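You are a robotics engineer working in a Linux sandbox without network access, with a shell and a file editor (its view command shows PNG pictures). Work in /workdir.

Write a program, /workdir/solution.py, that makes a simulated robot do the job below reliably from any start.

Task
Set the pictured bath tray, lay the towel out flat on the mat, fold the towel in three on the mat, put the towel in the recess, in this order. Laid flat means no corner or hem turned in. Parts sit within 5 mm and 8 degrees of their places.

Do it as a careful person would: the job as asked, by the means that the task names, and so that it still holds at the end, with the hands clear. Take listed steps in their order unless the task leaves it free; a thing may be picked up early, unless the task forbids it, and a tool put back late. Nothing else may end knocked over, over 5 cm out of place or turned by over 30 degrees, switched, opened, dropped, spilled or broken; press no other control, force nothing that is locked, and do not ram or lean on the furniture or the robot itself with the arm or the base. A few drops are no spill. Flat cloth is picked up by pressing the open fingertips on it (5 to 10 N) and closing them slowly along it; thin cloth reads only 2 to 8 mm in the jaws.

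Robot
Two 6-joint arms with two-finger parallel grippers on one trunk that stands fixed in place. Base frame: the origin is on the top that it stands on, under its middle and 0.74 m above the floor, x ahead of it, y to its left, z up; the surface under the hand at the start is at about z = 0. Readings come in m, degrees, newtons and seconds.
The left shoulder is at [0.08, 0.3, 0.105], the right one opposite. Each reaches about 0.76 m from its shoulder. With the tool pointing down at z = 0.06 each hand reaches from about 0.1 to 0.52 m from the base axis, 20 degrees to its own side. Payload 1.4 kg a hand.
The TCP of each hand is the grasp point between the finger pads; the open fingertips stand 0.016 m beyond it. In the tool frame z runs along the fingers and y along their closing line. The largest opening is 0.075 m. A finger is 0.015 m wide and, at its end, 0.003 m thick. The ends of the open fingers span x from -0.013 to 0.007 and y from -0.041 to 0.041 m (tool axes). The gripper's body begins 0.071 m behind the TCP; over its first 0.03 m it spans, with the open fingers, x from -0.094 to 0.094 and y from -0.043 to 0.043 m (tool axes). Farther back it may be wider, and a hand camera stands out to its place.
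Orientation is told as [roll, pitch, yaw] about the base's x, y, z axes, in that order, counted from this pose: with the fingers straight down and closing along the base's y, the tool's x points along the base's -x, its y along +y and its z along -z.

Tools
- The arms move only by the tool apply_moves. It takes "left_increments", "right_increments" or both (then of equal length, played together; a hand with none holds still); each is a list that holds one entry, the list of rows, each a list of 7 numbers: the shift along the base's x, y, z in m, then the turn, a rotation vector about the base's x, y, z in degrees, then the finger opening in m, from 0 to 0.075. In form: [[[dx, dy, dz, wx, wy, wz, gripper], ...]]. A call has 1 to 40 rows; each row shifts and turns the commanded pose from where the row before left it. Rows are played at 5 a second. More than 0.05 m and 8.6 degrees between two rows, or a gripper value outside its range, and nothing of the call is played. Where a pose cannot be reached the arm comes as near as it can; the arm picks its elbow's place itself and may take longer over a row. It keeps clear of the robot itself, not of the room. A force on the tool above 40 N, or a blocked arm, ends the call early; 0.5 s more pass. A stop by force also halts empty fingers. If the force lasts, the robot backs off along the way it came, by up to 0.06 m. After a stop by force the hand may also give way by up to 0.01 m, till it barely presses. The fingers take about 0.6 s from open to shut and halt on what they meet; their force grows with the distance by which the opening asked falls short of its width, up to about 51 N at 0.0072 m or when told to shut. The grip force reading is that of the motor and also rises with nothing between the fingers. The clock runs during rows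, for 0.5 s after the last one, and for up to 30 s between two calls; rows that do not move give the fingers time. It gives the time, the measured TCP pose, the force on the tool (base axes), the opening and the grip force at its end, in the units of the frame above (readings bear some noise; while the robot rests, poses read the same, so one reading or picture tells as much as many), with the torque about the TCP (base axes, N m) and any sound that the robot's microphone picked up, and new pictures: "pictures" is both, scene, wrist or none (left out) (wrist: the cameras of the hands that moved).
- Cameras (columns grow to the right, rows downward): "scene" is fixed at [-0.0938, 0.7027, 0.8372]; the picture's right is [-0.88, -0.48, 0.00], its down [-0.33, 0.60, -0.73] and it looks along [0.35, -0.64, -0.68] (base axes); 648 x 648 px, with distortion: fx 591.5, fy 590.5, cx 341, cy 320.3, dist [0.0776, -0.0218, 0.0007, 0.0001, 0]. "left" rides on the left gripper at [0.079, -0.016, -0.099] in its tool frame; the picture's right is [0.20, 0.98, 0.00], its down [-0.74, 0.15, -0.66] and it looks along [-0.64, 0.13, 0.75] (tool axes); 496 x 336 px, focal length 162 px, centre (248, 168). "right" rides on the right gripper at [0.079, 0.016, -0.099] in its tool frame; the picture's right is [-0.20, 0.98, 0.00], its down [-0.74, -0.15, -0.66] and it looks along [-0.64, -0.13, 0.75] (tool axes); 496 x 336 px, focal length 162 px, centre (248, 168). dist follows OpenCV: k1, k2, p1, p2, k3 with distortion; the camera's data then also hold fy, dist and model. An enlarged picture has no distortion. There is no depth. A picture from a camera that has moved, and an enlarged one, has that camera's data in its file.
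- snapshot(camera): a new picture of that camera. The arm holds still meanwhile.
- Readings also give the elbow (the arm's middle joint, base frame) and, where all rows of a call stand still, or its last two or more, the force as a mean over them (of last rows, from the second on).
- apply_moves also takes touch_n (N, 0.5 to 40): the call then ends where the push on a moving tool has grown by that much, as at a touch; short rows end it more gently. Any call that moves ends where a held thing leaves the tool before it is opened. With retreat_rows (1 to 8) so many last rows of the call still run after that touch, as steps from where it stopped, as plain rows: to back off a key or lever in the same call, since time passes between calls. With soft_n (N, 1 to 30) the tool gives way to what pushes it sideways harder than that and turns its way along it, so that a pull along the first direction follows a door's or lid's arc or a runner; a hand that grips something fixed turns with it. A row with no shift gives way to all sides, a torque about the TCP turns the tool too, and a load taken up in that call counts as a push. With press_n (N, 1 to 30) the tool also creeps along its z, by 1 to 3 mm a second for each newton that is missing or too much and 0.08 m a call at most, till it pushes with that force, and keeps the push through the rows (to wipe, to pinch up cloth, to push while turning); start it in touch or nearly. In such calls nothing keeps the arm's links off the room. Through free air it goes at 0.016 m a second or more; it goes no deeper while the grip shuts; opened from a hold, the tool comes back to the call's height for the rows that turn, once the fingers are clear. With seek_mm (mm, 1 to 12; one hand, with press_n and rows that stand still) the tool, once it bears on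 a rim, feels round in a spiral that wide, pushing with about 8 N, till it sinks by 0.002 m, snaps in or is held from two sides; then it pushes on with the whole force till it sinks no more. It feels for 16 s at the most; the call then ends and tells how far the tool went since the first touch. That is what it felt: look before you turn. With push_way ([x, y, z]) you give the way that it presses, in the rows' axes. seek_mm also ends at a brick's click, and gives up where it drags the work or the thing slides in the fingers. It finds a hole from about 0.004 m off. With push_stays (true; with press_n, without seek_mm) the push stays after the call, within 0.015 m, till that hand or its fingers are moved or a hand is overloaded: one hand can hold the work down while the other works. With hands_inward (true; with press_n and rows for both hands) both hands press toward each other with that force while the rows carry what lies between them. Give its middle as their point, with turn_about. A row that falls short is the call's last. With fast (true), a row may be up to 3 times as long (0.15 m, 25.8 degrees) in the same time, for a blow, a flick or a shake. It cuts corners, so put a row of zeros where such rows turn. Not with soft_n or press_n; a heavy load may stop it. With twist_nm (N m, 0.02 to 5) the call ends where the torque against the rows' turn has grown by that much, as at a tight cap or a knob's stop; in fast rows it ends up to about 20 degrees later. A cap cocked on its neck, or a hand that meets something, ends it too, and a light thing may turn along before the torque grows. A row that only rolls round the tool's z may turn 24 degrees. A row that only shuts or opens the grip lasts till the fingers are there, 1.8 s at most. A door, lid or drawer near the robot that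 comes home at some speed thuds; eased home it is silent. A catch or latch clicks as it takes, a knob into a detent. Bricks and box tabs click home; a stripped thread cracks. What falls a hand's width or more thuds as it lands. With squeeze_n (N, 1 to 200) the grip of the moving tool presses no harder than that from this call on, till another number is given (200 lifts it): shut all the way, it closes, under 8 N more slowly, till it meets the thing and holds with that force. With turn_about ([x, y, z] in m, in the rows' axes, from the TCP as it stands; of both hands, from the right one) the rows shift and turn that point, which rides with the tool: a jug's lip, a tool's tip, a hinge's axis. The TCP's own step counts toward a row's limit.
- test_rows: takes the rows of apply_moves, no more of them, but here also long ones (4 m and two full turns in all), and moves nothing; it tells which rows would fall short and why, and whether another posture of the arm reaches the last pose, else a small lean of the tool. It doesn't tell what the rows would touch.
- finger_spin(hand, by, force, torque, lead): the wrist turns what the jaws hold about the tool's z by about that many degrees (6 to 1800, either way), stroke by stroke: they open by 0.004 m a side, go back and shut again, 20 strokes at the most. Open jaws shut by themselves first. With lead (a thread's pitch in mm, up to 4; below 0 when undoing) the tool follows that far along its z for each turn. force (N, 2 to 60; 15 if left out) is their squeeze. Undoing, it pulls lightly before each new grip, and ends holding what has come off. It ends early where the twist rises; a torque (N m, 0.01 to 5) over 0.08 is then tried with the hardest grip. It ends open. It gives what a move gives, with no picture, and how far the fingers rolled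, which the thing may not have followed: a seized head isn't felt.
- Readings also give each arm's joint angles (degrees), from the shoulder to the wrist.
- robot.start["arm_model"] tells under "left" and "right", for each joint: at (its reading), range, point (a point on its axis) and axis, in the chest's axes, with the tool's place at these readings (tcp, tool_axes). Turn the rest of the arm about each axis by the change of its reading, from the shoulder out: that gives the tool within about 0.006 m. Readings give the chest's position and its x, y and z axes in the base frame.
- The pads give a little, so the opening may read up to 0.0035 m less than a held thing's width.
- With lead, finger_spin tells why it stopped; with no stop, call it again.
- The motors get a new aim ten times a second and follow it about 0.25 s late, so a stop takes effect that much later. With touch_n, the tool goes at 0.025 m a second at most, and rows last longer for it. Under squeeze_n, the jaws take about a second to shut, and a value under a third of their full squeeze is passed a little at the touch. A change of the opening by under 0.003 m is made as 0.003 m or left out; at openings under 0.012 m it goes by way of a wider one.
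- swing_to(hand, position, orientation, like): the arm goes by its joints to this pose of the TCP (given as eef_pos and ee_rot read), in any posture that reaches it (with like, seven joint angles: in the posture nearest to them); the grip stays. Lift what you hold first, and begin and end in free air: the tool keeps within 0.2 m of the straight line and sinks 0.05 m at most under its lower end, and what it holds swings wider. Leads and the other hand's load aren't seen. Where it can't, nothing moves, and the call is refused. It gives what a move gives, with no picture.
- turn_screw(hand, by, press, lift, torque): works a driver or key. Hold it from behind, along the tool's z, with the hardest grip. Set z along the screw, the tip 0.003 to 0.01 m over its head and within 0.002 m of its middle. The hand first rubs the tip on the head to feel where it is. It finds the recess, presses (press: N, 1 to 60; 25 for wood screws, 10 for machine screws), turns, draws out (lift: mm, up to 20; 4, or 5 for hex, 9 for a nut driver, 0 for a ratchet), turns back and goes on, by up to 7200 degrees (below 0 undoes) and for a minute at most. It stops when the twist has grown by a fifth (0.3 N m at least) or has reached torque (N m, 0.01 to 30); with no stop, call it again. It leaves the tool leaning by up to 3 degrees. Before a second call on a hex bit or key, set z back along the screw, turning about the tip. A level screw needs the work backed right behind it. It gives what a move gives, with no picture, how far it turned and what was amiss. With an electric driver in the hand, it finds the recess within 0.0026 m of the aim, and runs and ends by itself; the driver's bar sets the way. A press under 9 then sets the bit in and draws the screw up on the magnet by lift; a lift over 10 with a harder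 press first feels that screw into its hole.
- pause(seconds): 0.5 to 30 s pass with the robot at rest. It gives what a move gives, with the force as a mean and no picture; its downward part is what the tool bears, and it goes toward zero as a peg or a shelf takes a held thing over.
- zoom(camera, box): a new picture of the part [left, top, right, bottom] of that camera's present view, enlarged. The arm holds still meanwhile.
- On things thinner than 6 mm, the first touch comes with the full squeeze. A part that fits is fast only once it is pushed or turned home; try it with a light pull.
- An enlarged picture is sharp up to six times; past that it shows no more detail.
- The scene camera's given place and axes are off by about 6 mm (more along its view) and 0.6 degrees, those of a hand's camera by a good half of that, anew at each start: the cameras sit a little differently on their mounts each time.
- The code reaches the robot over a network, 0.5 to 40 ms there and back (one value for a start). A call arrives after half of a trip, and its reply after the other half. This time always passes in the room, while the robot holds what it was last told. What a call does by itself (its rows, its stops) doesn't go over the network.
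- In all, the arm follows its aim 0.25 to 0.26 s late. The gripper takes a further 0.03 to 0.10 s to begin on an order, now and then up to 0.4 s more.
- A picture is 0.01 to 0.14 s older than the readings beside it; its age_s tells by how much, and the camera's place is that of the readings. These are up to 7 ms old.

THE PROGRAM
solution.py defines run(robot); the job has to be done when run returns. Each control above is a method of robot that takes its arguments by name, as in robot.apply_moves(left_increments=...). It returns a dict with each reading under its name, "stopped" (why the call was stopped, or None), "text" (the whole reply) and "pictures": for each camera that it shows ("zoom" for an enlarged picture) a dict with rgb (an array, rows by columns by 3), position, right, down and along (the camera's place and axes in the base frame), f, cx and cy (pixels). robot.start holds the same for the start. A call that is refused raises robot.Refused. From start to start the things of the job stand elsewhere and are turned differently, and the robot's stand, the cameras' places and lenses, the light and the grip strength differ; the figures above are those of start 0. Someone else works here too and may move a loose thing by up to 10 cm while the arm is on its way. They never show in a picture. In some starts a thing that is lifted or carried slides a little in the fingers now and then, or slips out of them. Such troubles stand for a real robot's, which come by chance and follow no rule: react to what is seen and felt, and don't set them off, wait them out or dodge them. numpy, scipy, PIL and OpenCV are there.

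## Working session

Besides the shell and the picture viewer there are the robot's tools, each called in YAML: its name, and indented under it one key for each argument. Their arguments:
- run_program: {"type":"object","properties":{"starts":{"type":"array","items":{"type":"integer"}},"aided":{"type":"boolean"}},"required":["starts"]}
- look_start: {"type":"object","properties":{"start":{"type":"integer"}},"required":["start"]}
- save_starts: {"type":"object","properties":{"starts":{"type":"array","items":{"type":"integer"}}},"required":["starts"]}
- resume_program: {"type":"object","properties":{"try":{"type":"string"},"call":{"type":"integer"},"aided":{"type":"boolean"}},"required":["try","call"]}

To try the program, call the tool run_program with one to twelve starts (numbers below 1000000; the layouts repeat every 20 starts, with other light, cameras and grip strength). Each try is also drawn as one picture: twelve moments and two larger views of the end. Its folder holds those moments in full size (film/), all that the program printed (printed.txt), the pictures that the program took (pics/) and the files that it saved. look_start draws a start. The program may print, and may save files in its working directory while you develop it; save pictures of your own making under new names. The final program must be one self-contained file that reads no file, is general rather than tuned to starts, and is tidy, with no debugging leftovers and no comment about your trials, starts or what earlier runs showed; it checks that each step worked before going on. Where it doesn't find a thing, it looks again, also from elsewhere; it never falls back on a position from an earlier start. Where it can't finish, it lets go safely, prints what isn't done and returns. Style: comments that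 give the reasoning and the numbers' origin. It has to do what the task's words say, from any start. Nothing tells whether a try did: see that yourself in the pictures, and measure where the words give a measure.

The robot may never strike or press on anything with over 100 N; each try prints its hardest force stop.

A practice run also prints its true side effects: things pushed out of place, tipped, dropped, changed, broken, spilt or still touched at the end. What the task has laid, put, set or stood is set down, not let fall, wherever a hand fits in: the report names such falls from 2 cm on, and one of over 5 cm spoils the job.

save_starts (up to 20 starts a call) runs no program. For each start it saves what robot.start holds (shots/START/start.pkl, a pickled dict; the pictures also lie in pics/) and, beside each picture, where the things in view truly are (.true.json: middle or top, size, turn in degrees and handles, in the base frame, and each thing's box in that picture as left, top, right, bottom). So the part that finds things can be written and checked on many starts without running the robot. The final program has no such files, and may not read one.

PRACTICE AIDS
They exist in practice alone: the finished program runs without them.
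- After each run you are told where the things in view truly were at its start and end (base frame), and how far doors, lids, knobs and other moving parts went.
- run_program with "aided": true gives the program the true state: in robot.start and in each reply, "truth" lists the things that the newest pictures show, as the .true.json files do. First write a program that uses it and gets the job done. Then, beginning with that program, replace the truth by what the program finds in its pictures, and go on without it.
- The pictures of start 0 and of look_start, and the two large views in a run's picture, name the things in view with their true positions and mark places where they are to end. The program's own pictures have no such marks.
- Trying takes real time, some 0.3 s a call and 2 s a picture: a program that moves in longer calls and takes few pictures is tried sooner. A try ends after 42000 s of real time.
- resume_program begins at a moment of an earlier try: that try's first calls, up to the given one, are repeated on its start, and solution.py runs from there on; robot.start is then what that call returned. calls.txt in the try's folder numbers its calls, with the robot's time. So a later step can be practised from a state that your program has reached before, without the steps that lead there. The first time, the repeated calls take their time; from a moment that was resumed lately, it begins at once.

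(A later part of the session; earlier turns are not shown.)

```bash
cd /workdir; sed -n 420,760p src/f_towel.py; cat src/g_main.py
```

```text
            end = side * (reach - insets[arm][0])
            profile = [(-side * 0.085, 0.34)] + [(start + share * (end - start), touch + z) for share, z in (
                (0, 0.04), (0, 0.012), (0.12, -0.008), (0.34, -0.05), (0.57, -0.105), (0.76, -0.165), (0.91, -0.22))]
            keys[arm] = [upright(tools[arm], 0.05)] + [
                tips_at(apply(self.target, [x, middle + self.sides[arm] * span / 2, z]), tool_axes(yaw))
                for x, z in (*profile, (end, 0.015), (end, 0.007))]
        centre = sum(tips_of(key) for arm in self.arms for key in keys[arm][:2]) / 4
        for arm in self.arms:  # halfway up, the hem has made half of its turn
            place = centre + self.sides[arm] * span / 2 * level(heading(across) + turn / 2)
            keys[arm].insert(1, tips_at(place, between(*keys[arm][:2], 0.5)[:3, :3]))
        return [dict(zip(self.arms, poses)) for poses in zip(*keys.values())], twist

    def plan_lay(self, outline, preferred):
        """The best pair of corners by which to hang the towel up and lay it out, or None."""
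        corners, pairs = outline.corners(), []
        for one, other in itertools.permutations(corners, 2):
            across, hem = one.place - other.place, outline.hem(one, other)
            if not 0.13 < norm(across) < TOWEL + 0.03 or across @ self.target[:3, 1] < -0.2 * norm(across):
                continue
            # Neighbouring corners are a hem's length apart along the outline, and no other lies between.
            worth = one.trust * other.trust * np.interp(norm(across), (0.13, 0.29), (0.35, 1))
            worth *= np.interp(len(hem) * outline.STEP, (0.2, 0.285, 0.34, 0.5), (0.5, 1, 1, 0.35))
            for corner in corners:
                if cdist([corner.place], hem[5:-5]).min() == 0:
                    worth *= 1 - 0.7 * corner.trust
            taut = bow(hem) < 0.012 and norm(across) > TOWEL - 0.015
            side = 1 if np.cross(across, outline.middle - one.place)[2] > 0 else -1
            cost = -2 * math.log(worth) - taut - 1.5 * (side == preferred)
            pairs.append((cost, one, other, side, taut))
        best = (math.inf, None)
        for cost, one, other, side, taut in sorted(pairs, key=lambda pair: pair[0])[:8]:
            def judge(tools, side=side):
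                span = norm(tips_of(tools[self.left]) - tips_of(tools[self.right])) - 0.02
                stages, twist = self.lay_stages(tools, side, span, dict.fromkeys(self.arms, (0.015, 0)))
                return 1.5 * twist, stages

            if cost < best[0]:
                extra, plan = self.plan({self.left: corner_pinches(one, other.place, self.opening),
                                         self.right: corner_pinches(other, one.place, self.opening)}, judge)
                note('  pair', one.place[:2], round(one.angle / DEG), round(one.trust, 2), other.place[:2], round(other.angle / DEG), round(other.trust, 2), side, taut, round(cost, 1), round(extra, 1))
                if cost + 0.6 * extra < best[0]:
                    best = (cost + 0.6 * extra, (plan, {self.left: one.place, self.right: other.place}, side, taut))
        return best[1]

    def lay(self, outline, plan, corners, side, taut):
        """Hang the towel up by two corners, so that its folds fall out, and lay it out on the mat."""
        along, insets = unit(corners[self.left] - corners[self.right]), {}
        for arm, (tool, pinch) in plan.items():  # the cloth leaves the pinch at the inner finger
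            ways = np.array([side * np.cross(UP, along), -self.sides[arm] * along])
            inset = ways @ (pinch.spot - corners[arm]) + (pinch.opening - RIDGE) / 2 * abs(ways @ tool[:3, 1])
            insets[arm] = np.clip(inset, 0.01, 0.045)
        tools = self.pinch(plan, outline)
        span = norm(tips_of(tools[self.left]) - tips_of(tools[self.right]))
        stages, _ = self.lay_stages(tools, side, span, insets)
        self.haul(stages[:1])
        self.haul(stages[1:3], 0.03)
        state(self.rig, 'up')
        if not taut:  # the left hand pulls lightly till the hem between the hands is straight
            self.rig.move({self.left: []}, rest=20, press_n=2.5, push_way=self.target[:3, 1].tolist())
            state(self.rig, 'taut')
            self.check_hold(plan)
            span = norm(tips_of(self.left.hand()) - tips_of(self.right.hand())) - 0.004
        # The longer the way, the smoother it lies; on the far side it has to hang clear of the card.
        for hang in np.arange(0.175 if side > 0 else 0.145, 0.099, -0.015):
            if self.clear(self.lay_stages(tools, side, span, insets, hang)[0][3:6]):
                break
        for reach in TOWEL / 2 + np.array([0.024, 0.012, 0.0]):
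            stages, _ = self.lay_stages(tools, side, span, insets, hang, reach)
            if self.clear(stages[-2:]):
                break
        note('span', round(span, 3), taut, side, round(reach, 3), 'hang', round(hang, 3))
        self.haul(stages[3:4])
        self.rig.move({arm: [] for arm in plan}, rest=6)  # till it hangs still
        peek(self.rig, 'hang')
        self.haul(stages[4:5])
        self.haul(stages[5:])
        self.release(plan, stages[-1], smooth=True)
        self.expected = self.target[:3, 3]

    def plan_tow(self, outline, tucked):
        """A plan to draw a nearly flat towel smooth and square onto the target, and its stages; or None.

        It is towed by the hem that has more room before it. Pleats take up as much of the run as the
        towel falls short, a tucked hem twice as much, and 12 mm more set the other hem moving."""
        side = -1 if apply(inverse(self.target), outline.middle)[0] > 0 else 1
        corners = {arm: outline.hem_corner((side, self.sides[arm])) for arm in self.arms}
        hem = (corners[self.left].place + corners[self.right].place) / 2
        local = {arm: apply(inverse(self.target), corner.place) for arm, corner in corners.items()}
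        ahead = max(side * place[0] for place in local.values())
        line = max(TOWEL / 2, ahead + (1 + tucked) * max(TOWEL - outline.size[0], 0) + 0.012)
        line = min(line, MAT_HALF - 0.008 - side * apply(inverse(self.mat), self.target[:3, 3])[0])
        slack = np.clip(TOWEL - 0.006 - norm(local[self.left] - local[self.right]), 0, 0.03)
        pinches = {arm: corner_pinches(corner, hem, self.opening) for arm, corner in corners.items()}
        for end in np.arange(line, ahead + 0.004, -0.012)[:3]:
            # The rest of the cloth follows a sideways pull only as far as it is also drawn along.
            aside = np.clip(-(local[self.left] + local[self.right])[1] / 2, *(end - ahead) * np.array([-0.4, 0.4]))
            shifts = {arm: self.target[:3, :3] @ [side * end - place[0], aside + self.sides[arm] * slack / 2, 0]
                      for arm, place in local.items()}

            def stages(tools, shifts=shifts):
                return [{arm: upright(tool, z, share * shifts[arm]) for arm, tool in tools.items()}
                        for share, z in ((0, 0.02), (0.7, 0.025), (1, 0.015), (1, 0.007))]

            _, plan = self.plan(pinches, lambda tools: (0, stages(tools)))
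            if plan:
                note('tow', side, tucked, {a.name: s[:2] for a, s in shifts.items()}, round(slack, 3))
                return plan, stages
        return None

    def tow(self, outline, plan, stages):
        keys = stages(self.pinch(plan, outline))
        self.haul(keys, 0.012)
        self.release(plan, keys[-1], smooth=True)

    def lies_square(self, outline):
        """Whether the outline is about the whole square, with every corner out, in line with the mat."""
        aside = abs(apply(inverse(self.rig.survey.mat), outline.points)[:, 1]).max()
        askew = abs(wrap(heading(outline.box[:3, 0]) - heading(self.mat[:3, 0])))
        return outline.area > 0.84 * TOWEL ** 2 and outline.blunt < 0.008 and aside < MAT_HALF and askew < 12 * DEG

    @staticmethod
    def is_smooth(outline):
        """Whether nothing is turned in, and there is no more than a ripple.

        The least that stays turned in is about 25 mm: that takes 8 % off the area, or 10 mm off a corner."""
        return outline.area > 0.955 * TOWEL ** 2 and outline.shortest > TOWEL - 0.023 and outline.blunt < 0.007

    def is_flat(self, outline):
        on_mat = inside_rectangle(outline.points, self.rig.survey.places[3:], np.full(2, MAT_HALF)).min() > 0
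        return on_mat and self.lies_square(outline) and self.is_smooth(outline)

    def spread(self):
        """Work the towel till it lies flat on the mat, with both hems in reach. Returns its outline."""
        sides, areas, tows = [], [], 0  # the lays since the last drag, and the tows since the last lay
        for rounds_left in range(17, -1, -1):
            outline = self.look()
            if self.is_flat(outline) and all(self.plan_fold(outline, side, 0.095)[0] for side in (1, -1)):
                return outline
            if rounds_left == 0:
                raise Trouble("the towel could not be laid out flat")
            aside = apply(inverse(self.target), outline.middle)[1]
            away = norm(outline.middle - self.target[:3, 3]) > 0.17
            stuck = len(areas) >= 3 and outline.area < 1.03 * max(areas[-3:-1]) and outline.area < 0.85 * TOWEL ** 2
            square, smooth = self.lies_square(outline), self.is_smooth(outline)
            # The hem that hung freely has its true corners out, so it is taken next. But if a square
            # towel is short, that hem is likely tucked, and the other one gets a second turn.
            preferred = -1 if not sides else sides[-1] if square and sides[-2:] != 2 * sides[-1:] else -sides[-1]
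            try:
                if square and tows < 2 + 2 * smooth and (tow := self.plan_tow(outline, tows == 1 and not smooth)):
                    tows += 1
                    self.tow(outline, *tow)
                elif not away and not stuck and (lay := self.plan_lay(outline, preferred)):
                    sides, areas, tows = [*sides, lay[2]], [*areas, outline.area], 0
                    self.lay(outline, *lay)
                else:
                    # Coming along the mat's diagonal, the towel trails with its sides along the mat's.
                    s, sides, areas = np.sign(aside), [], []
                    onto = [[(-0.06, 0.06 * s), (0.115, -0.135 * s)], [(0, -0.12 * s)], [(0, -0.04 * s)]]
                    self.drag(outline, onto if away else [[(-0.03, 0.42)], [(0.08, 0.25)]])
            except Trouble as trouble:
                self.recover(trouble)

    # -- folding and carrying

    def plan_fold(self, outline, side, flap):
        """A plan to turn the far (1) or near (-1) hem over so that a flap of this width is folded in,
        and its stages; the last one only makes sure that the hands can go 5 cm farther.

        The fingers close across the hem, the outer one starting just off it: that stands the hem up
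        between them, whereas a ridge along it would fall back as a pleat."""
        way = -side * outline.box[:3, 0]
        corners = {arm: outline.quad[side, self.sides[arm]] for arm in self.arms}
        hem = sum(corners.values()) / 2

        def stages(tools):
            # An arc round the fold, whose radius is a little less than the cloth that the fingers leave free.
            end = 2 * flap - FOLD['less']
            profile = [(flap - 0.058, 0.035), (flap - 0.035, 0.056), (flap - 0.003, FOLD['top']), ((flap + end) / 2 + 0.005, 0.05),
                       (end, FOLD['z']), (end + 0.05, FOLD['z'])]
            return [{arm: upright(tool, outline.z + z, (gone - (tips_of(tool) - corners[arm]) @ way) * way)
                     for arm, tool in tools.items()} for gone, z in profile]

        pinches = {arm: [Pinch(cost, corner + inset * unit(hem - corner) + (self.opening / 2 - FOLD['off']) * way, heading(way), self.opening)
                         for cost, inset in ((0.0, 0.021), (0.7, 0.038))] for arm, corner in corners.items()}
        return self.plan(pinches, lambda tools: (0, stages(tools)))[1], stages

    def width_beside(self, arm, outline):
        """How wide the towel is now at this hand's end of the fold, or NaN."""
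        view, half = self.rig.look(arm), outline.size / 2
        grid = table_grid((-half[0] - 0.035, half[0] + 0.035), (half[1] - 0.07, half[1] - 0.01), 0.001)
        grid = apply(outline.box, grid[:, ::3] * [1, self.sides[arm], 1] + outline.z * UP)
        pixels = view.project(grid)
        shown = view.shows(pixels) & (apply(inverse(self.mat), grid)[..., 0] > -MAT_HALF)
        blue = ndimage.binary_opening(shown & (view.sample(pixels, view.looks(like_towel)) > 0.5), np.ones((4, 2)))
        ends = []
        for lines, seen in ((blue, shown), (blue[::-1], shown[::-1])):
            first = lines.argmax(axis=0)  # an end counts where the mat shows just beyond it
            sure = (first >= 3) & seen[first - 3, np.arange(len(first))]
            ends.append(np.median(first[sure]) if sure.sum() > 3 else math.nan)
        return 0.001 * (len(grid) - sum(ends))

    def turn_over(self, outline, side, width):
        """Take a hem over the towel till that is only so wide.

        The fingers hold some 25 mm of cloth, and the pinch and the bend take up an uncertain
        amount. So the hands stop short, and go on by what their cameras measure."""
        way = -side * outline.box[:3, 0]
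        plan, stages = self.plan_fold(outline, side, outline.size[0] - width)
        if plan is None:
            raise Trouble("the hem to be folded is out of reach")
        note('fold', side, round(outline.size[0], 3), round(width, 3))
        *keys, _ = stages(self.pinch(plan, outline))
        self.haul(keys, 0.02)
        stage, gone = keys[-1], np.zeros(2)
        for _ in range(4):
            widths = np.array([self.width_beside(arm, outline) for arm in plan])
            note('  widths', widths, 'gone', gone, [(tips_of(a.hand()) * 1000).round() for a in plan])
            # The fold rolls on by half the hands' way; a camera that sees nothing goes by the other.
            steps = 1.8 * (np.where(np.isnan(widths), widths[::-1], widths) - width - FOLD['bias'][side < 0])
            steps = np.clip(np.where(np.isnan(steps), 0.025 - gone, steps), 0, np.minimum(0.04, 0.075 - gone))
            if steps.max() < 0.006:
                break
            stage, gone = {arm: shifted(stage[arm], step * way) for arm, step in zip(plan, steps)}, gone + steps
            self.haul([stage], 0.012)
        peek(self.rig, 'folded')
        # The hem stands upright between the fingers. As they open, the rear one stays behind it, and then tips it over.
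        low = {arm: shifted(tool, (FOLD['low'][side < 0] - FOLD['z']) * UP) for arm, tool in stage.items()}
        self.rig.sweep({arm: [tool] for arm, tool in low.items()}, 0.012)
        self.rig.settle({arm: arm.hand(leaning(arm, tool)) for arm, tool in low.items()}, 0.003)
        state(self.rig, 'down')
        self.stroke(dict.fromkeys(plan, (PINCH - RIDGE) / 2 * way), dict.fromkeys(plan, np.linspace(RIDGE, PINCH, 6)[1:]))
        if FOLD['wipe']:
            self.rig.sweep({arm: [shifted(tool, ((PINCH - RIDGE) / 2 + FOLD['wipe']) * way)] for arm, tool in low.items()}, 0.012)
        state(self.rig, 'released')
        peek(self.rig, 'opened')
        self.rise(plan)

    def fold(self, outline, tolerance):
        """Fold the far third in and the near third over it. Returns the outline."""
        for side, layers in ((1, 2), (-1, 3)):
            # The first flap is left 3 mm short of a third; the second fold has to go round
            # its hem, and must not leave the second flap overhanging.
            before = outline.size[0]
            width = 0.2 if side > 0 else max(TOWEL - before + 0.004, before / 2 + 0.003)
            for _ in range(4):
                try:
                    self.turn_over(outline, side, width)
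                except Trouble as trouble:
                    self.recover(trouble)
                outline = self.look(layers * CLOTH)
                if abs(outline.size[0] - before) > 0.012 or outline.fill < 0.93:  # else it is untouched
                    break
            if not (self.is_strip(outline, 0.202, tolerance + 0.006) if side > 0 else self.is_strip(outline, FOLDED, tolerance)):
                raise Trouble("a fold did not come out straight")
        return outline

    @staticmethod
    def is_strip(outline, width, tolerance):
        """Whether the outline is a neat rectangle of the towel's length and of this width."""
        length = outline.size.max()
        return (abs(length - TOWEL - 0.004) < 1.5 * tolerance and abs(outline.area / TOWEL - width + 0.003) < tolerance
                and outline.size.min() < width + 1.5 * tolerance)

    def carry(self, outline):
        """Take the folded towel by both ends and lay it lengthwise into the recess."""
        rig, best = self.rig, (math.inf, None, None)
        lengthwise = 0 if outline.size[1] > outline.size[0] else 90
        for spin, turn in itertools.product((lengthwise, lengthwise + 180), (90, -90)):
            box, goal = outline.box @ flat_pose(0, 0, spin * DEG), rig.survey.tray @ flat_pose(0, RECESS_Y, turn * DEG)
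            if box[1, 1] < -0.5 or box[:3, 1] @ goal[:3, 1] < -0.5:  # the arms would cross
                continue
            # The outer finger starts off the end and lower than the inner one, to gather all the layers.
            pinches = {arm: [Pinch(0.0, apply(box, [0, self.sides[arm] * (outline.size.max() / 2 - CARRY['inset']), 0]),
                                   heading(-self.sides[arm] * box[:3, 1]), CARRY['opening'], CARRY['slope'] * DEG)] for arm in self.arms}

            def stages(tools, box=box, goal=goal):
                heights = [(0, 0.05), *((share, 0.085) for share in np.linspace(0.1, 1, 6)), (1, 0.05), (1, RECESS_FLOOR + CARRY['z'])]
                return [{arm: between(box, goal, share) @ inverse(box) @ upright(tool, z) for arm, tool in tools.items()}
                        for share, z in heights]

            cost, plan = self.plan(pinches, lambda tools: (0, stages(tools)))
            if plan:  # hands that need not lean at the end lay it down the best
                ends = stages({arm: tool for arm, (tool, _) in plan.items()})[-1]
                cost += sum((1 + arm.hand(leaning(arm, end))[2, 2]) * 8 for arm, end in ends.items())
                note('  carry', turn, round(cost, 1))
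                best = min(best, (cost, plan, stages), key=lambda entry: entry[0])
        _, plan, stages = best
        if plan is None:
            raise Trouble("the folded towel is out of reach")
        keys = stages(self.pinch(plan, outline))
        self.haul(keys[:1], 0.015)
        peek(rig, 'lifted')
        self.haul(keys[1:-1])
        for arm in plan:
            rig.look(arm)  # the tray's edges correct the arm's model for this posture
        self.haul(keys[-1:], 0.012)
        self.release(plan, keys[-1])
        self.expected = apply(rig.survey.tray, [0, RECESS_Y, 0])

    def in_recess(self, outline):
        local = apply(inverse(self.rig.survey.tray), outline.points)[:, :2]
        return (abs(local - [0, RECESS_Y]) < RECESS_HALF + 0.001).all()

    def stow(self, outline, tolerance):
        """Carry the folded towel till it lies in the recess, and still lies folded there."""
        for _ in range(4):
            try:
                self.carry(outline)
            except Trouble as trouble:
                self.recover(trouble)
            outline = self.look(self.floor(self.expected) + 3 * CLOTH)
            if not self.is_strip(outline, FOLDED, tolerance + 0.004):
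                raise Trouble("the folds have come apart")
            if self.in_recess(outline):
                return
        raise Trouble("the towel does not go into the recess")

    def work(self):
        """All three steps; where one comes out badly, the towel is spread out anew, and judged a little less strictly."""
        for tolerance in FOLD['tolerances']:
            outline = self.spread()
            note('FLAT')
            try:
                outline = self.fold(outline, tolerance)
                note('FOLDED')
                return self.stow(outline, tolerance)
            except Trouble as trouble:
                self.recover(trouble)
        raise Trouble("the towel could not be folded and put into the recess")


# ---------------------------------------------------------------- the job

def attempt(step, *arguments, tries=1):
    """Run a step, again if it fails, and tell whether it was done. A useless picture can also break a fit."""
    for _ in range(tries):
        try:
            step(*arguments)
            return True
        except (Trouble, ValueError, cv2.error) as trouble:
            print(f"Trouble: {trouble}.")
            note('FAILED', traceback.format_exc() if not isinstance(trouble, Trouble) else trouble)
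    return False


def calibrate_over(rig, arm, frame, x_range, y_range):
    """Calibrate an arm over a patch of tray or mat, with the other one out of the way."""
    rig.travel(rig.other(arm), np.radians(REST[rig.other(arm).name]))
    calibrate(rig, arm, apply(frame, table_grid(x_range, y_range, 0.09).reshape(-1, 3)))


def set_tray(setter):
    """Put the parts in, in the card's order, till a look over the tray shows them all in place."""
    for _ in range(3):
        attempt(setter.review)
        missing = setter.missing()
        if not missing:
            return
        for thing in missing:
            if not attempt(setter.put, thing):
                setter.free_hand()


def run(robot):
    rig = Rig(robot)
    if not attempt(find_workplace, rig, tries=2):
        print("Not done: anything, as tray and mat were not found.")
        return
    setter, handler = TraySetter(rig), TowelHandler(rig)
    attempt(calibrate_over, rig, setter.arm, rig.survey.tray, (-0.14, 0.15), (-0.09, 0.1), tries=2)
    set_tray(setter)
    note('TRAY DONE', setter.placed)
    attempt(calibrate_over, rig, rig.other(setter.arm), rig.survey.mat, (-0.18, 0.19), (-0.25, 0), tries=2)
    towel_done = attempt(handler.work)
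    handler.let_go()
    note('TOWEL DONE', towel_done)
    attempt(rig.travel, rig.left, np.radians(REST["left"]))
    set_tray(setter)  # the hands have passed close by the parts since
    for arm in rig.arms:
        attempt(rig.travel, arm, np.radians(REST[arm.name]))
    undone = [f"the {thing.name} is not in its place" for thing in setter.missing()]
    undone += [] if towel_done else ["the towel does not lie folded in the recess"]
    print("Not done: " + "; ".join(undone) + "." if undone else "The tray is set and the folded towel lies in its recess.")
```

```bash
cd /workdir; cat src/a_geometry.py
```

```text
import collections
import contextlib
import copy
import functools
import itertools
import math
import re

import cv2
import numpy as np
from scipy import ndimage
from scipy.optimize import differential_evolution
from scipy.spatial.distance import cdist
from scipy.spatial.transform import Rotation

# Lengths are in metres and angles in radians unless a name or comment says degrees.
# A pose is a 4x4 matrix in the base frame.
DEG = math.pi / 180
UP = np.array([0.0, 0.0, 1.0])
FULL_OPEN = 0.075
PINCH = 0.034  # the opening from which the fingers gather a ridge of cloth
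AJAR = 0.014  # nearly shut fingers hide least from the camera; below 0.012 they move slowly
TIP = 0.016  # the fingertips stand this far beyond the TCP


class Trouble(Exception):
    """A step could not be done; the text says which."""


class CutShort(Trouble):
    """The robot could not follow a move to its end, though nothing was in the way."""


def excused():
    """For steps of a recovery, which has to go on whether or not they work."""
    return contextlib.suppress(Trouble)


# ---------------------------------------------------------------- geometry

def rot(vector):
    return cv2.Rodrigues(np.asarray(vector, float))[0]


def rotvec(matrix):
    return Rotation.from_matrix(matrix).as_rotvec()


def pose(place, axes=None):
    result = np.eye(4)
    result[:3, 3] = place
    if axes is not None:
        result[:3, :3] = axes
    return result


def flat_pose(x, y, yaw, z=0.0):
    return pose([x, y, z], rot(yaw * UP))


def apply(frame, points):
    return np.asarray(points, float) @ frame[:3, :3].T + frame[:3, 3]


def inverse(frame):
    return pose(-frame[:3, :3].T @ frame[:3, 3], frame[:3, :3].T)


def nudged(frame, step):
    """The pose shifted by step[:3] and turned about its own origin by step[3:] (base axes)."""
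    return pose(frame[:3, 3] + step[:3], rot(step[3:]) @ frame[:3, :3])


def shifted(frame, shift):
    return pose(frame[:3, 3] + shift, frame[:3, :3])


def between(start, end, share):
    turn = rotvec(end[:3, :3] @ start[:3, :3].T)
    return nudged(start, share * np.r_[end[:3, 3] - start[:3, 3], turn])


def norm(vector):
    return float(np.linalg.norm(vector))


def unit(vector):
    return np.asarray(vector, float) / max(norm(vector), 1e-12)


def heading(vector):
    return math.atan2(vector[1], vector[0])


def level(angle):
    return np.array([math.cos(angle), math.sin(angle), 0.0])


def wrap(angle, period=2 * math.pi):
    return (angle + period / 2) % period - period / 2


def tool_axes(yaw, tilt=0.0, toward=None):
    """Fingers down, turned by yaw, then leant by tilt so that they point toward a heading."""
    toward = yaw if toward is None else toward
    return rot(tilt * level(toward - 90 * DEG)) @ rot(yaw * UP) @ np.diag([-1.0, 1.0, -1.0])


def box_corners(xs, ys, zs):
    return np.array(list(itertools.product(xs, ys, zs)), float)


def solid_distance(gaps):
    """Signed distance to a solid from the gaps to its pairs of faces (last axis)."""
    return np.linalg.norm(np.maximum(gaps, 0), axis=-1) + np.minimum(gaps.max(axis=-1), 0)


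def hand_solids(width):
    """Convex parts of the hand in the tool frame: two wedge fingers and the body.

    Tip and body sizes are from the robot's description, the wedges from its pictures."""
    wedge = np.vstack([box_corners((-0.008, 0.007), (0, 0.003), (TIP,)),
                       box_corners((-0.085, 0.007), (0, 0.022), (-0.062, -0.075))])
    fingers = [(wedge + [0, width / 2, 0]) * [1, side, 1] for side in (-1, 1)]
    return fingers + [box_corners((-0.09, -0.003), (-0.043, 0.043), (-0.064, -0.1))]


# Points about 1 cm apart on these solids: on a finger whose inner face is y = 0, and on the body.
FINGER_SKIN = np.array([(x, y, TIP - 0.078 * share) for share in np.linspace(0, 1, 9)
                        for x in np.linspace(-0.008 - 0.077 * share, 0.007, 2 + round(7 * share))
                        for y in (0, 0.003 + 0.019 * share)])
BODY_SKIN = box_corners(np.linspace(-0.09, -0.003, 7), np.linspace(-0.043, 0.043, 7), (-0.064, -0.095))


def fingers_skin(width):
    finger = FINGER_SKIN + [0, width / 2, 0]
    return np.vstack([finger, finger * [1, -1, 1]])


def as_balls(points):
    return np.column_stack([points, np.zeros(len(points))])


def ball_gaps(balls, others):
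    return cdist(balls[:, :3], others[:, :3]) - others[:, 3] - balls[:, 3:]


# ---------------------------------------------------------------- the arm

class Arm:
    """One arm: base yaw, three pitches, wrist yaw and roll.

    Joint vectors are motor angles. `error` holds what the calibration has learnt of how the
    real arm differs from them, so `hand` and `solve` deal in true poses."""

    # With these motor angles the upper arm stands upright and the tool points along +x.
    STRAIGHT = np.radians([0, 0, 90, 0, 90, 0])
    AXES = np.array([[0, 0, 1], [0, 1, 0], [0, 1, 0], [0, 1, 0], [0, 0, 1], [1, 0, 0]], float)
    # One sigma of the unknowns: joint zeros (the description's 2 to 6 degrees), sag per N m
    # of four joints, the camera's seat (shift, turn) and the arm's foot (shift, lean).
    ERROR_SIGMA = np.r_[[2.5 * DEG] * 6, np.radians([0.3, 0.3, 1.0, 1.0]),
                        [0.0035] * 3, [0.4 * DEG] * 3, [0.0015] * 3, [0.2 * DEG] * 2]

    def __init__(self, name, start):
        self.name = name
        model = start["arm_model"][name]
        self.used = [i for i, axis in enumerate(model["axis"]) if any(axis)]
        self.limits = np.radians(model["range"])[self.used]
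        frame, points, axes = pose(start["chest position"]), [], []
        for i, angle in zip(self.used, self.STRAIGHT):
            axis, point = unit(model["axis"][i]), np.array(model["point"][i])
            points.append(apply(frame, point))
            axes.append(frame[:3, :3] @ axis)
            turn = rot(axis * (angle - model["at"][i] * DEG))
            frame = frame @ pose(point - turn @ point, turn)
        self.signs = np.sign(np.sum(np.array(axes) * self.AXES, axis=1))
        points[4] = points[5] = np.array([points[4][0], points[0][1], points[5][2]])  # where both axes cross
        self.foot = points[0]
        self.base = np.array([[*self.foot[:2], z, 0.052] for z in (0.03, 0.1)])  # as balls
        self.plate = np.array([[self.foot[0], self.foot[1] + y, z, 0.035]
                               for y in np.linspace(-0.08, 0.08, 7) for z in (0.015, 0.048)])
        self.links = np.diff(points + [apply(frame, model["tcp"])], axis=0) * [1, 0, 1]
        self.error = np.zeros(len(self.ERROR_SIGMA))
        self.margin = 0.0  # extra room from the robot's own parts, once its guard has stopped the arm
        # Friction stops each joint about this far short of its command.
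        self.lag = np.radians([0.28, 0.68, 0.83, 0.5, 0.38, 0.6])
        self.read(start)
        self.command = self.q.copy()
        self.grip = min(self.width, FULL_OPEN)
        self.mount = inverse(self.chain(self.q)[0]) @ camera_pose(start["pictures"][name])

    def read(self, reply):
        axes = Rotation.from_euler("xyz", reply[self.name + "_ee_rot"], degrees=True).as_matrix()
        self.read_pose(pose(reply[self.name + "_eef_pos"], axes @ tool_axes(0)),
                       np.radians(reply[self.name + "_joint angles"])[self.used])
        self.width = reply[self.name + "_gripper_width"]

    def read_pose(self, tool, rough):
        """Poses are read ten times finer than the joints, so the angles are taken from them."""
        fine = self.unchain(tool)
        self.q = fine if fine is not None and np.abs(fine - rough).max() < 2 * DEG else rough

    def chain(self, q):
        """Tool pose, joint points and joint axes of a perfect arm."""
        axes, place, points, hinges = np.eye(3), self.foot, [], []
        for axis, link, sign, angle in zip(self.AXES, self.links, self.signs, q - self.STRAIGHT):
            points.append(place)
            hinges.append(sign * axes @ axis)
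            axes = axes @ rot(axis * sign * angle)
            place = place + axes @ link
        tool = axes @ np.array([[0, 0, 1.0], [0, 1, 0], [-1, 0, 0]])
        return pose(place, tool), np.array(points), np.array(hinges)

    def unchain(self, tool):
        """The inverse of `chain` with the elbow up, or None."""
        wrist = apply(tool, [self.links[5][2], 0, -self.links[5][0]]) - self.foot
        swing = heading(wrist)
        along, across, up = rot(-swing * UP) @ tool[:3, 2]
        pitch, yaw = math.atan2(-up, along), math.asin(np.clip(across, -1, 1))
        r = math.hypot(*wrist[:2]) - self.links[0][0] - self.links[3][0] * math.cos(pitch)
        z = wrist[2] - self.links[0][2] + self.links[3][0] * math.sin(pitch)
        upper, fore = norm(self.links[1]), norm(self.links[2])
        cosine = (r * r + z * z - upper * upper - fore * fore) / (2 * upper * fore)
        if abs(cosine) > 1:
            return None
        bend = math.acos(cosine)
        shoulder = math.atan2(r, z) - math.atan2(fore * math.sin(bend), upper + fore * cosine)
        elbow = bend - math.atan2(self.links[2][0], self.links[2][2])
        closing = (rot(swing * UP) @ rot([0, pitch, 0]) @ rot(yaw * UP)).T @ tool[:3, 1]
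        angles = [swing, shoulder, elbow, wrap(pitch - shoulder - elbow), yaw,
                  math.atan2(closing[2], closing[1])]
        return self.STRAIGHT + self.signs * angles

    def load(self, q):
        """Rough gravity torque (N m) on the three pitches and the wrist yaw; sag grows with it."""
        _, shoulder, elbow, wrist, yaw, _ = (q - self.STRAIGHT) * self.signs
        pitch = shoulder + elbow + wrist
        hand = 1.5 * math.cos(pitch) * math.cos(yaw)
        fore = hand + 5.0 * math.cos(shoulder + elbow - 0.24)
        return np.array([fore + 8.3 * math.sin(shoulder), fore, hand,
                         -self.signs[4] * math.sin(pitch) * math.sin(yaw)])

    def slip(self, q):
        """True joint angles less the motors' angles."""
        return self.error[:6] + np.r_[0, self.error[6:10] * self.load(q), 0]

    def stand(self):
        """Shift and lean of the whole arm about its foot."""
        lean = rot(np.r_[self.error[19:21], 0])
        return pose(self.foot + self.error[16:19] - lean @ self.foot, lean)

    def hand(self, q=None):
        q = self.q if q is None else q
        return self.stand() @ self.chain(q + self.slip(q))[0]

    def camera(self, q=None):
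        return self.hand(q) @ nudged(self.mount, self.error[10:16])

    def camera_slopes(self, q):
        """How the camera shifts and turns with each entry of `error`."""
        tool, points, hinges = self.chain(q + self.slip(q))
        eye = apply(tool, self.mount[:3, 3])
        joints = np.vstack([np.cross(hinges, eye - points).T, hinges.T])
        lean = np.vstack([np.cross(np.eye(3)[:2], eye - self.foot).T, np.eye(3)[:, :2]])
        return np.hstack([joints, joints[:, 1:5] * self.load(q), np.kron(np.eye(2), tool[:3, :3]),
                          np.eye(6)[:, :3], lean])

    def solve(self, tool, margin=2.5 * DEG):
        """Motor angles that put the real hand at this pose, or None."""
        true = self.unchain(inverse(self.stand()) @ tool)
        if true is None:
            return None
        q = true - self.slip(true - self.slip(true))
        # A nearly straight elbow (14 degrees) makes the joints race, so it counts as a limit.
        inside = (q > self.limits[:, 0] + margin).all() and (q < self.limits[:, 1] - margin).all()
        return q if inside and q[2] > 28 * DEG else None

    def bearing(self, place):
        return heading(np.asarray(place[:2]) - self.foot[:2])

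    def links_as_balls(self, q):
        """Balls (x, y, z, radius) round the camera with its stalk, the motors and the links."""
        tool, joints, hinges = self.chain(q + self.slip(q))
        eye = self.mount[:3, 3]
        local = [[*(eye + [0.003, 0, -0.004]), 0.019], [*(eye * [0.65, 1, 1.08]), 0.012],
                 [*(eye * [0.3, 1, 1.08]), 0.012], [-0.044, 0, -0.125, 0.04]]
        balls = [[*apply(tool, ball[:3]), ball[3]] for ball in local]
        balls += [[*joints[4], 0.04], [*(joints[4] + 0.06 * self.signs[4] * hinges[4]), 0.037]]
        for a, b in zip(joints[1:3], joints[2:4]):
            balls += [[*(a + share * (b - a)), 0.048] for share in (0.25, 0.5, 0.75, 1)]
        return np.array(balls)

    def own_gap(self, q, width):
        """How far the hand is from being stopped at its own foot or upper arm by the robot's guard.

        The guard goes by the motors' angles. These balls fit what `test_rows` tells of it to about 8 mm."""
        tool, (foot, shoulder, elbow, *_), _ = self.chain(q)
        hand = np.vstack([as_balls(apply(tool, np.vstack([fingers_skin(width), BODY_SKIN]))),
                          [*apply(tool, self.mount[:3, 3] + [0.005, 0, -0.053]), 0.016],
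                          [*apply(tool, [-0.044, 0, -0.125]), 0.055]])
        own = [[*(foot + (shoulder - foot) * [1.45, 1.45, 0.9]), 0.039]]
        own += [[*(shoulder + share * (elbow - shoulder)), 0.053] for share in np.linspace(0.2, 1, 9)]
        return ball_gaps(hand, np.vstack([self.plate, own])).min() - 0.003 - self.margin

    def leeway(self, q):
        """How far the joints are from where the arm's errors would bring them to their ends.

        A nearly straight elbow magnifies these errors, so it gets much more room."""
        return min((np.minimum(q - self.limits[:, 0], self.limits[:, 1] - q) - 5 * DEG).min(), (q[2] - 42 * DEG) / 3)

    def bulk(self, q):
        """The whole arm as a few balls."""
        hand = apply(self.hand(q), [[-0.005, 0, -0.01], [-0.045, 0, -0.075]])
        return np.vstack([np.column_stack([hand, [0.045, 0.068]]), self.links_as_balls(q)])

    def aims(self, path):
        """Commands for a path of postures: each joint is sent past its aim by its friction's lag."""
        place, commands = self.q, [self.command]
        for q in path:
            moves = abs(q - place) > 0.06 * DEG
            commands.append(np.where(moves, q + self.lag * np.sign(q - place), commands[-1]))
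            place = np.where(moves, q, place)
        return commands

    def anchor(self, before, commands):
        """Infer the standing command from where the joints came to rest, as it cannot be read.

        A joint that was last sent one way lags on that side; without known commands (after
        a stop or a press) its own movement tells the side."""
        if commands is None:
            side = np.where(abs(self.q - before) > 0.15 * DEG, np.sign(self.q - before), 0)
        else:
            side = np.zeros(6)
            for step in np.diff(commands, axis=0):
                side = np.where(step != 0, np.sign(step), side)
        self.command = self.q + np.where(side != 0, side * self.lag, np.clip(self.command - before, -self.lag, self.lag))

    def rows(self, commands, grips):
        tools = [self.chain(q)[0] for q in commands]
        return [[*(b[:3, 3] - a[:3, 3]), *(rotvec(b[:3, :3] @ a[:3, :3].T) / DEG), grip]
                for a, b, grip in zip(tools, tools[1:], grips)]


def camera_pose(picture):
    u, _, v = np.linalg.svd(np.array([picture["right"], picture["down"], picture["along"]]).T)
    return pose(picture["position"], u @ v)
```

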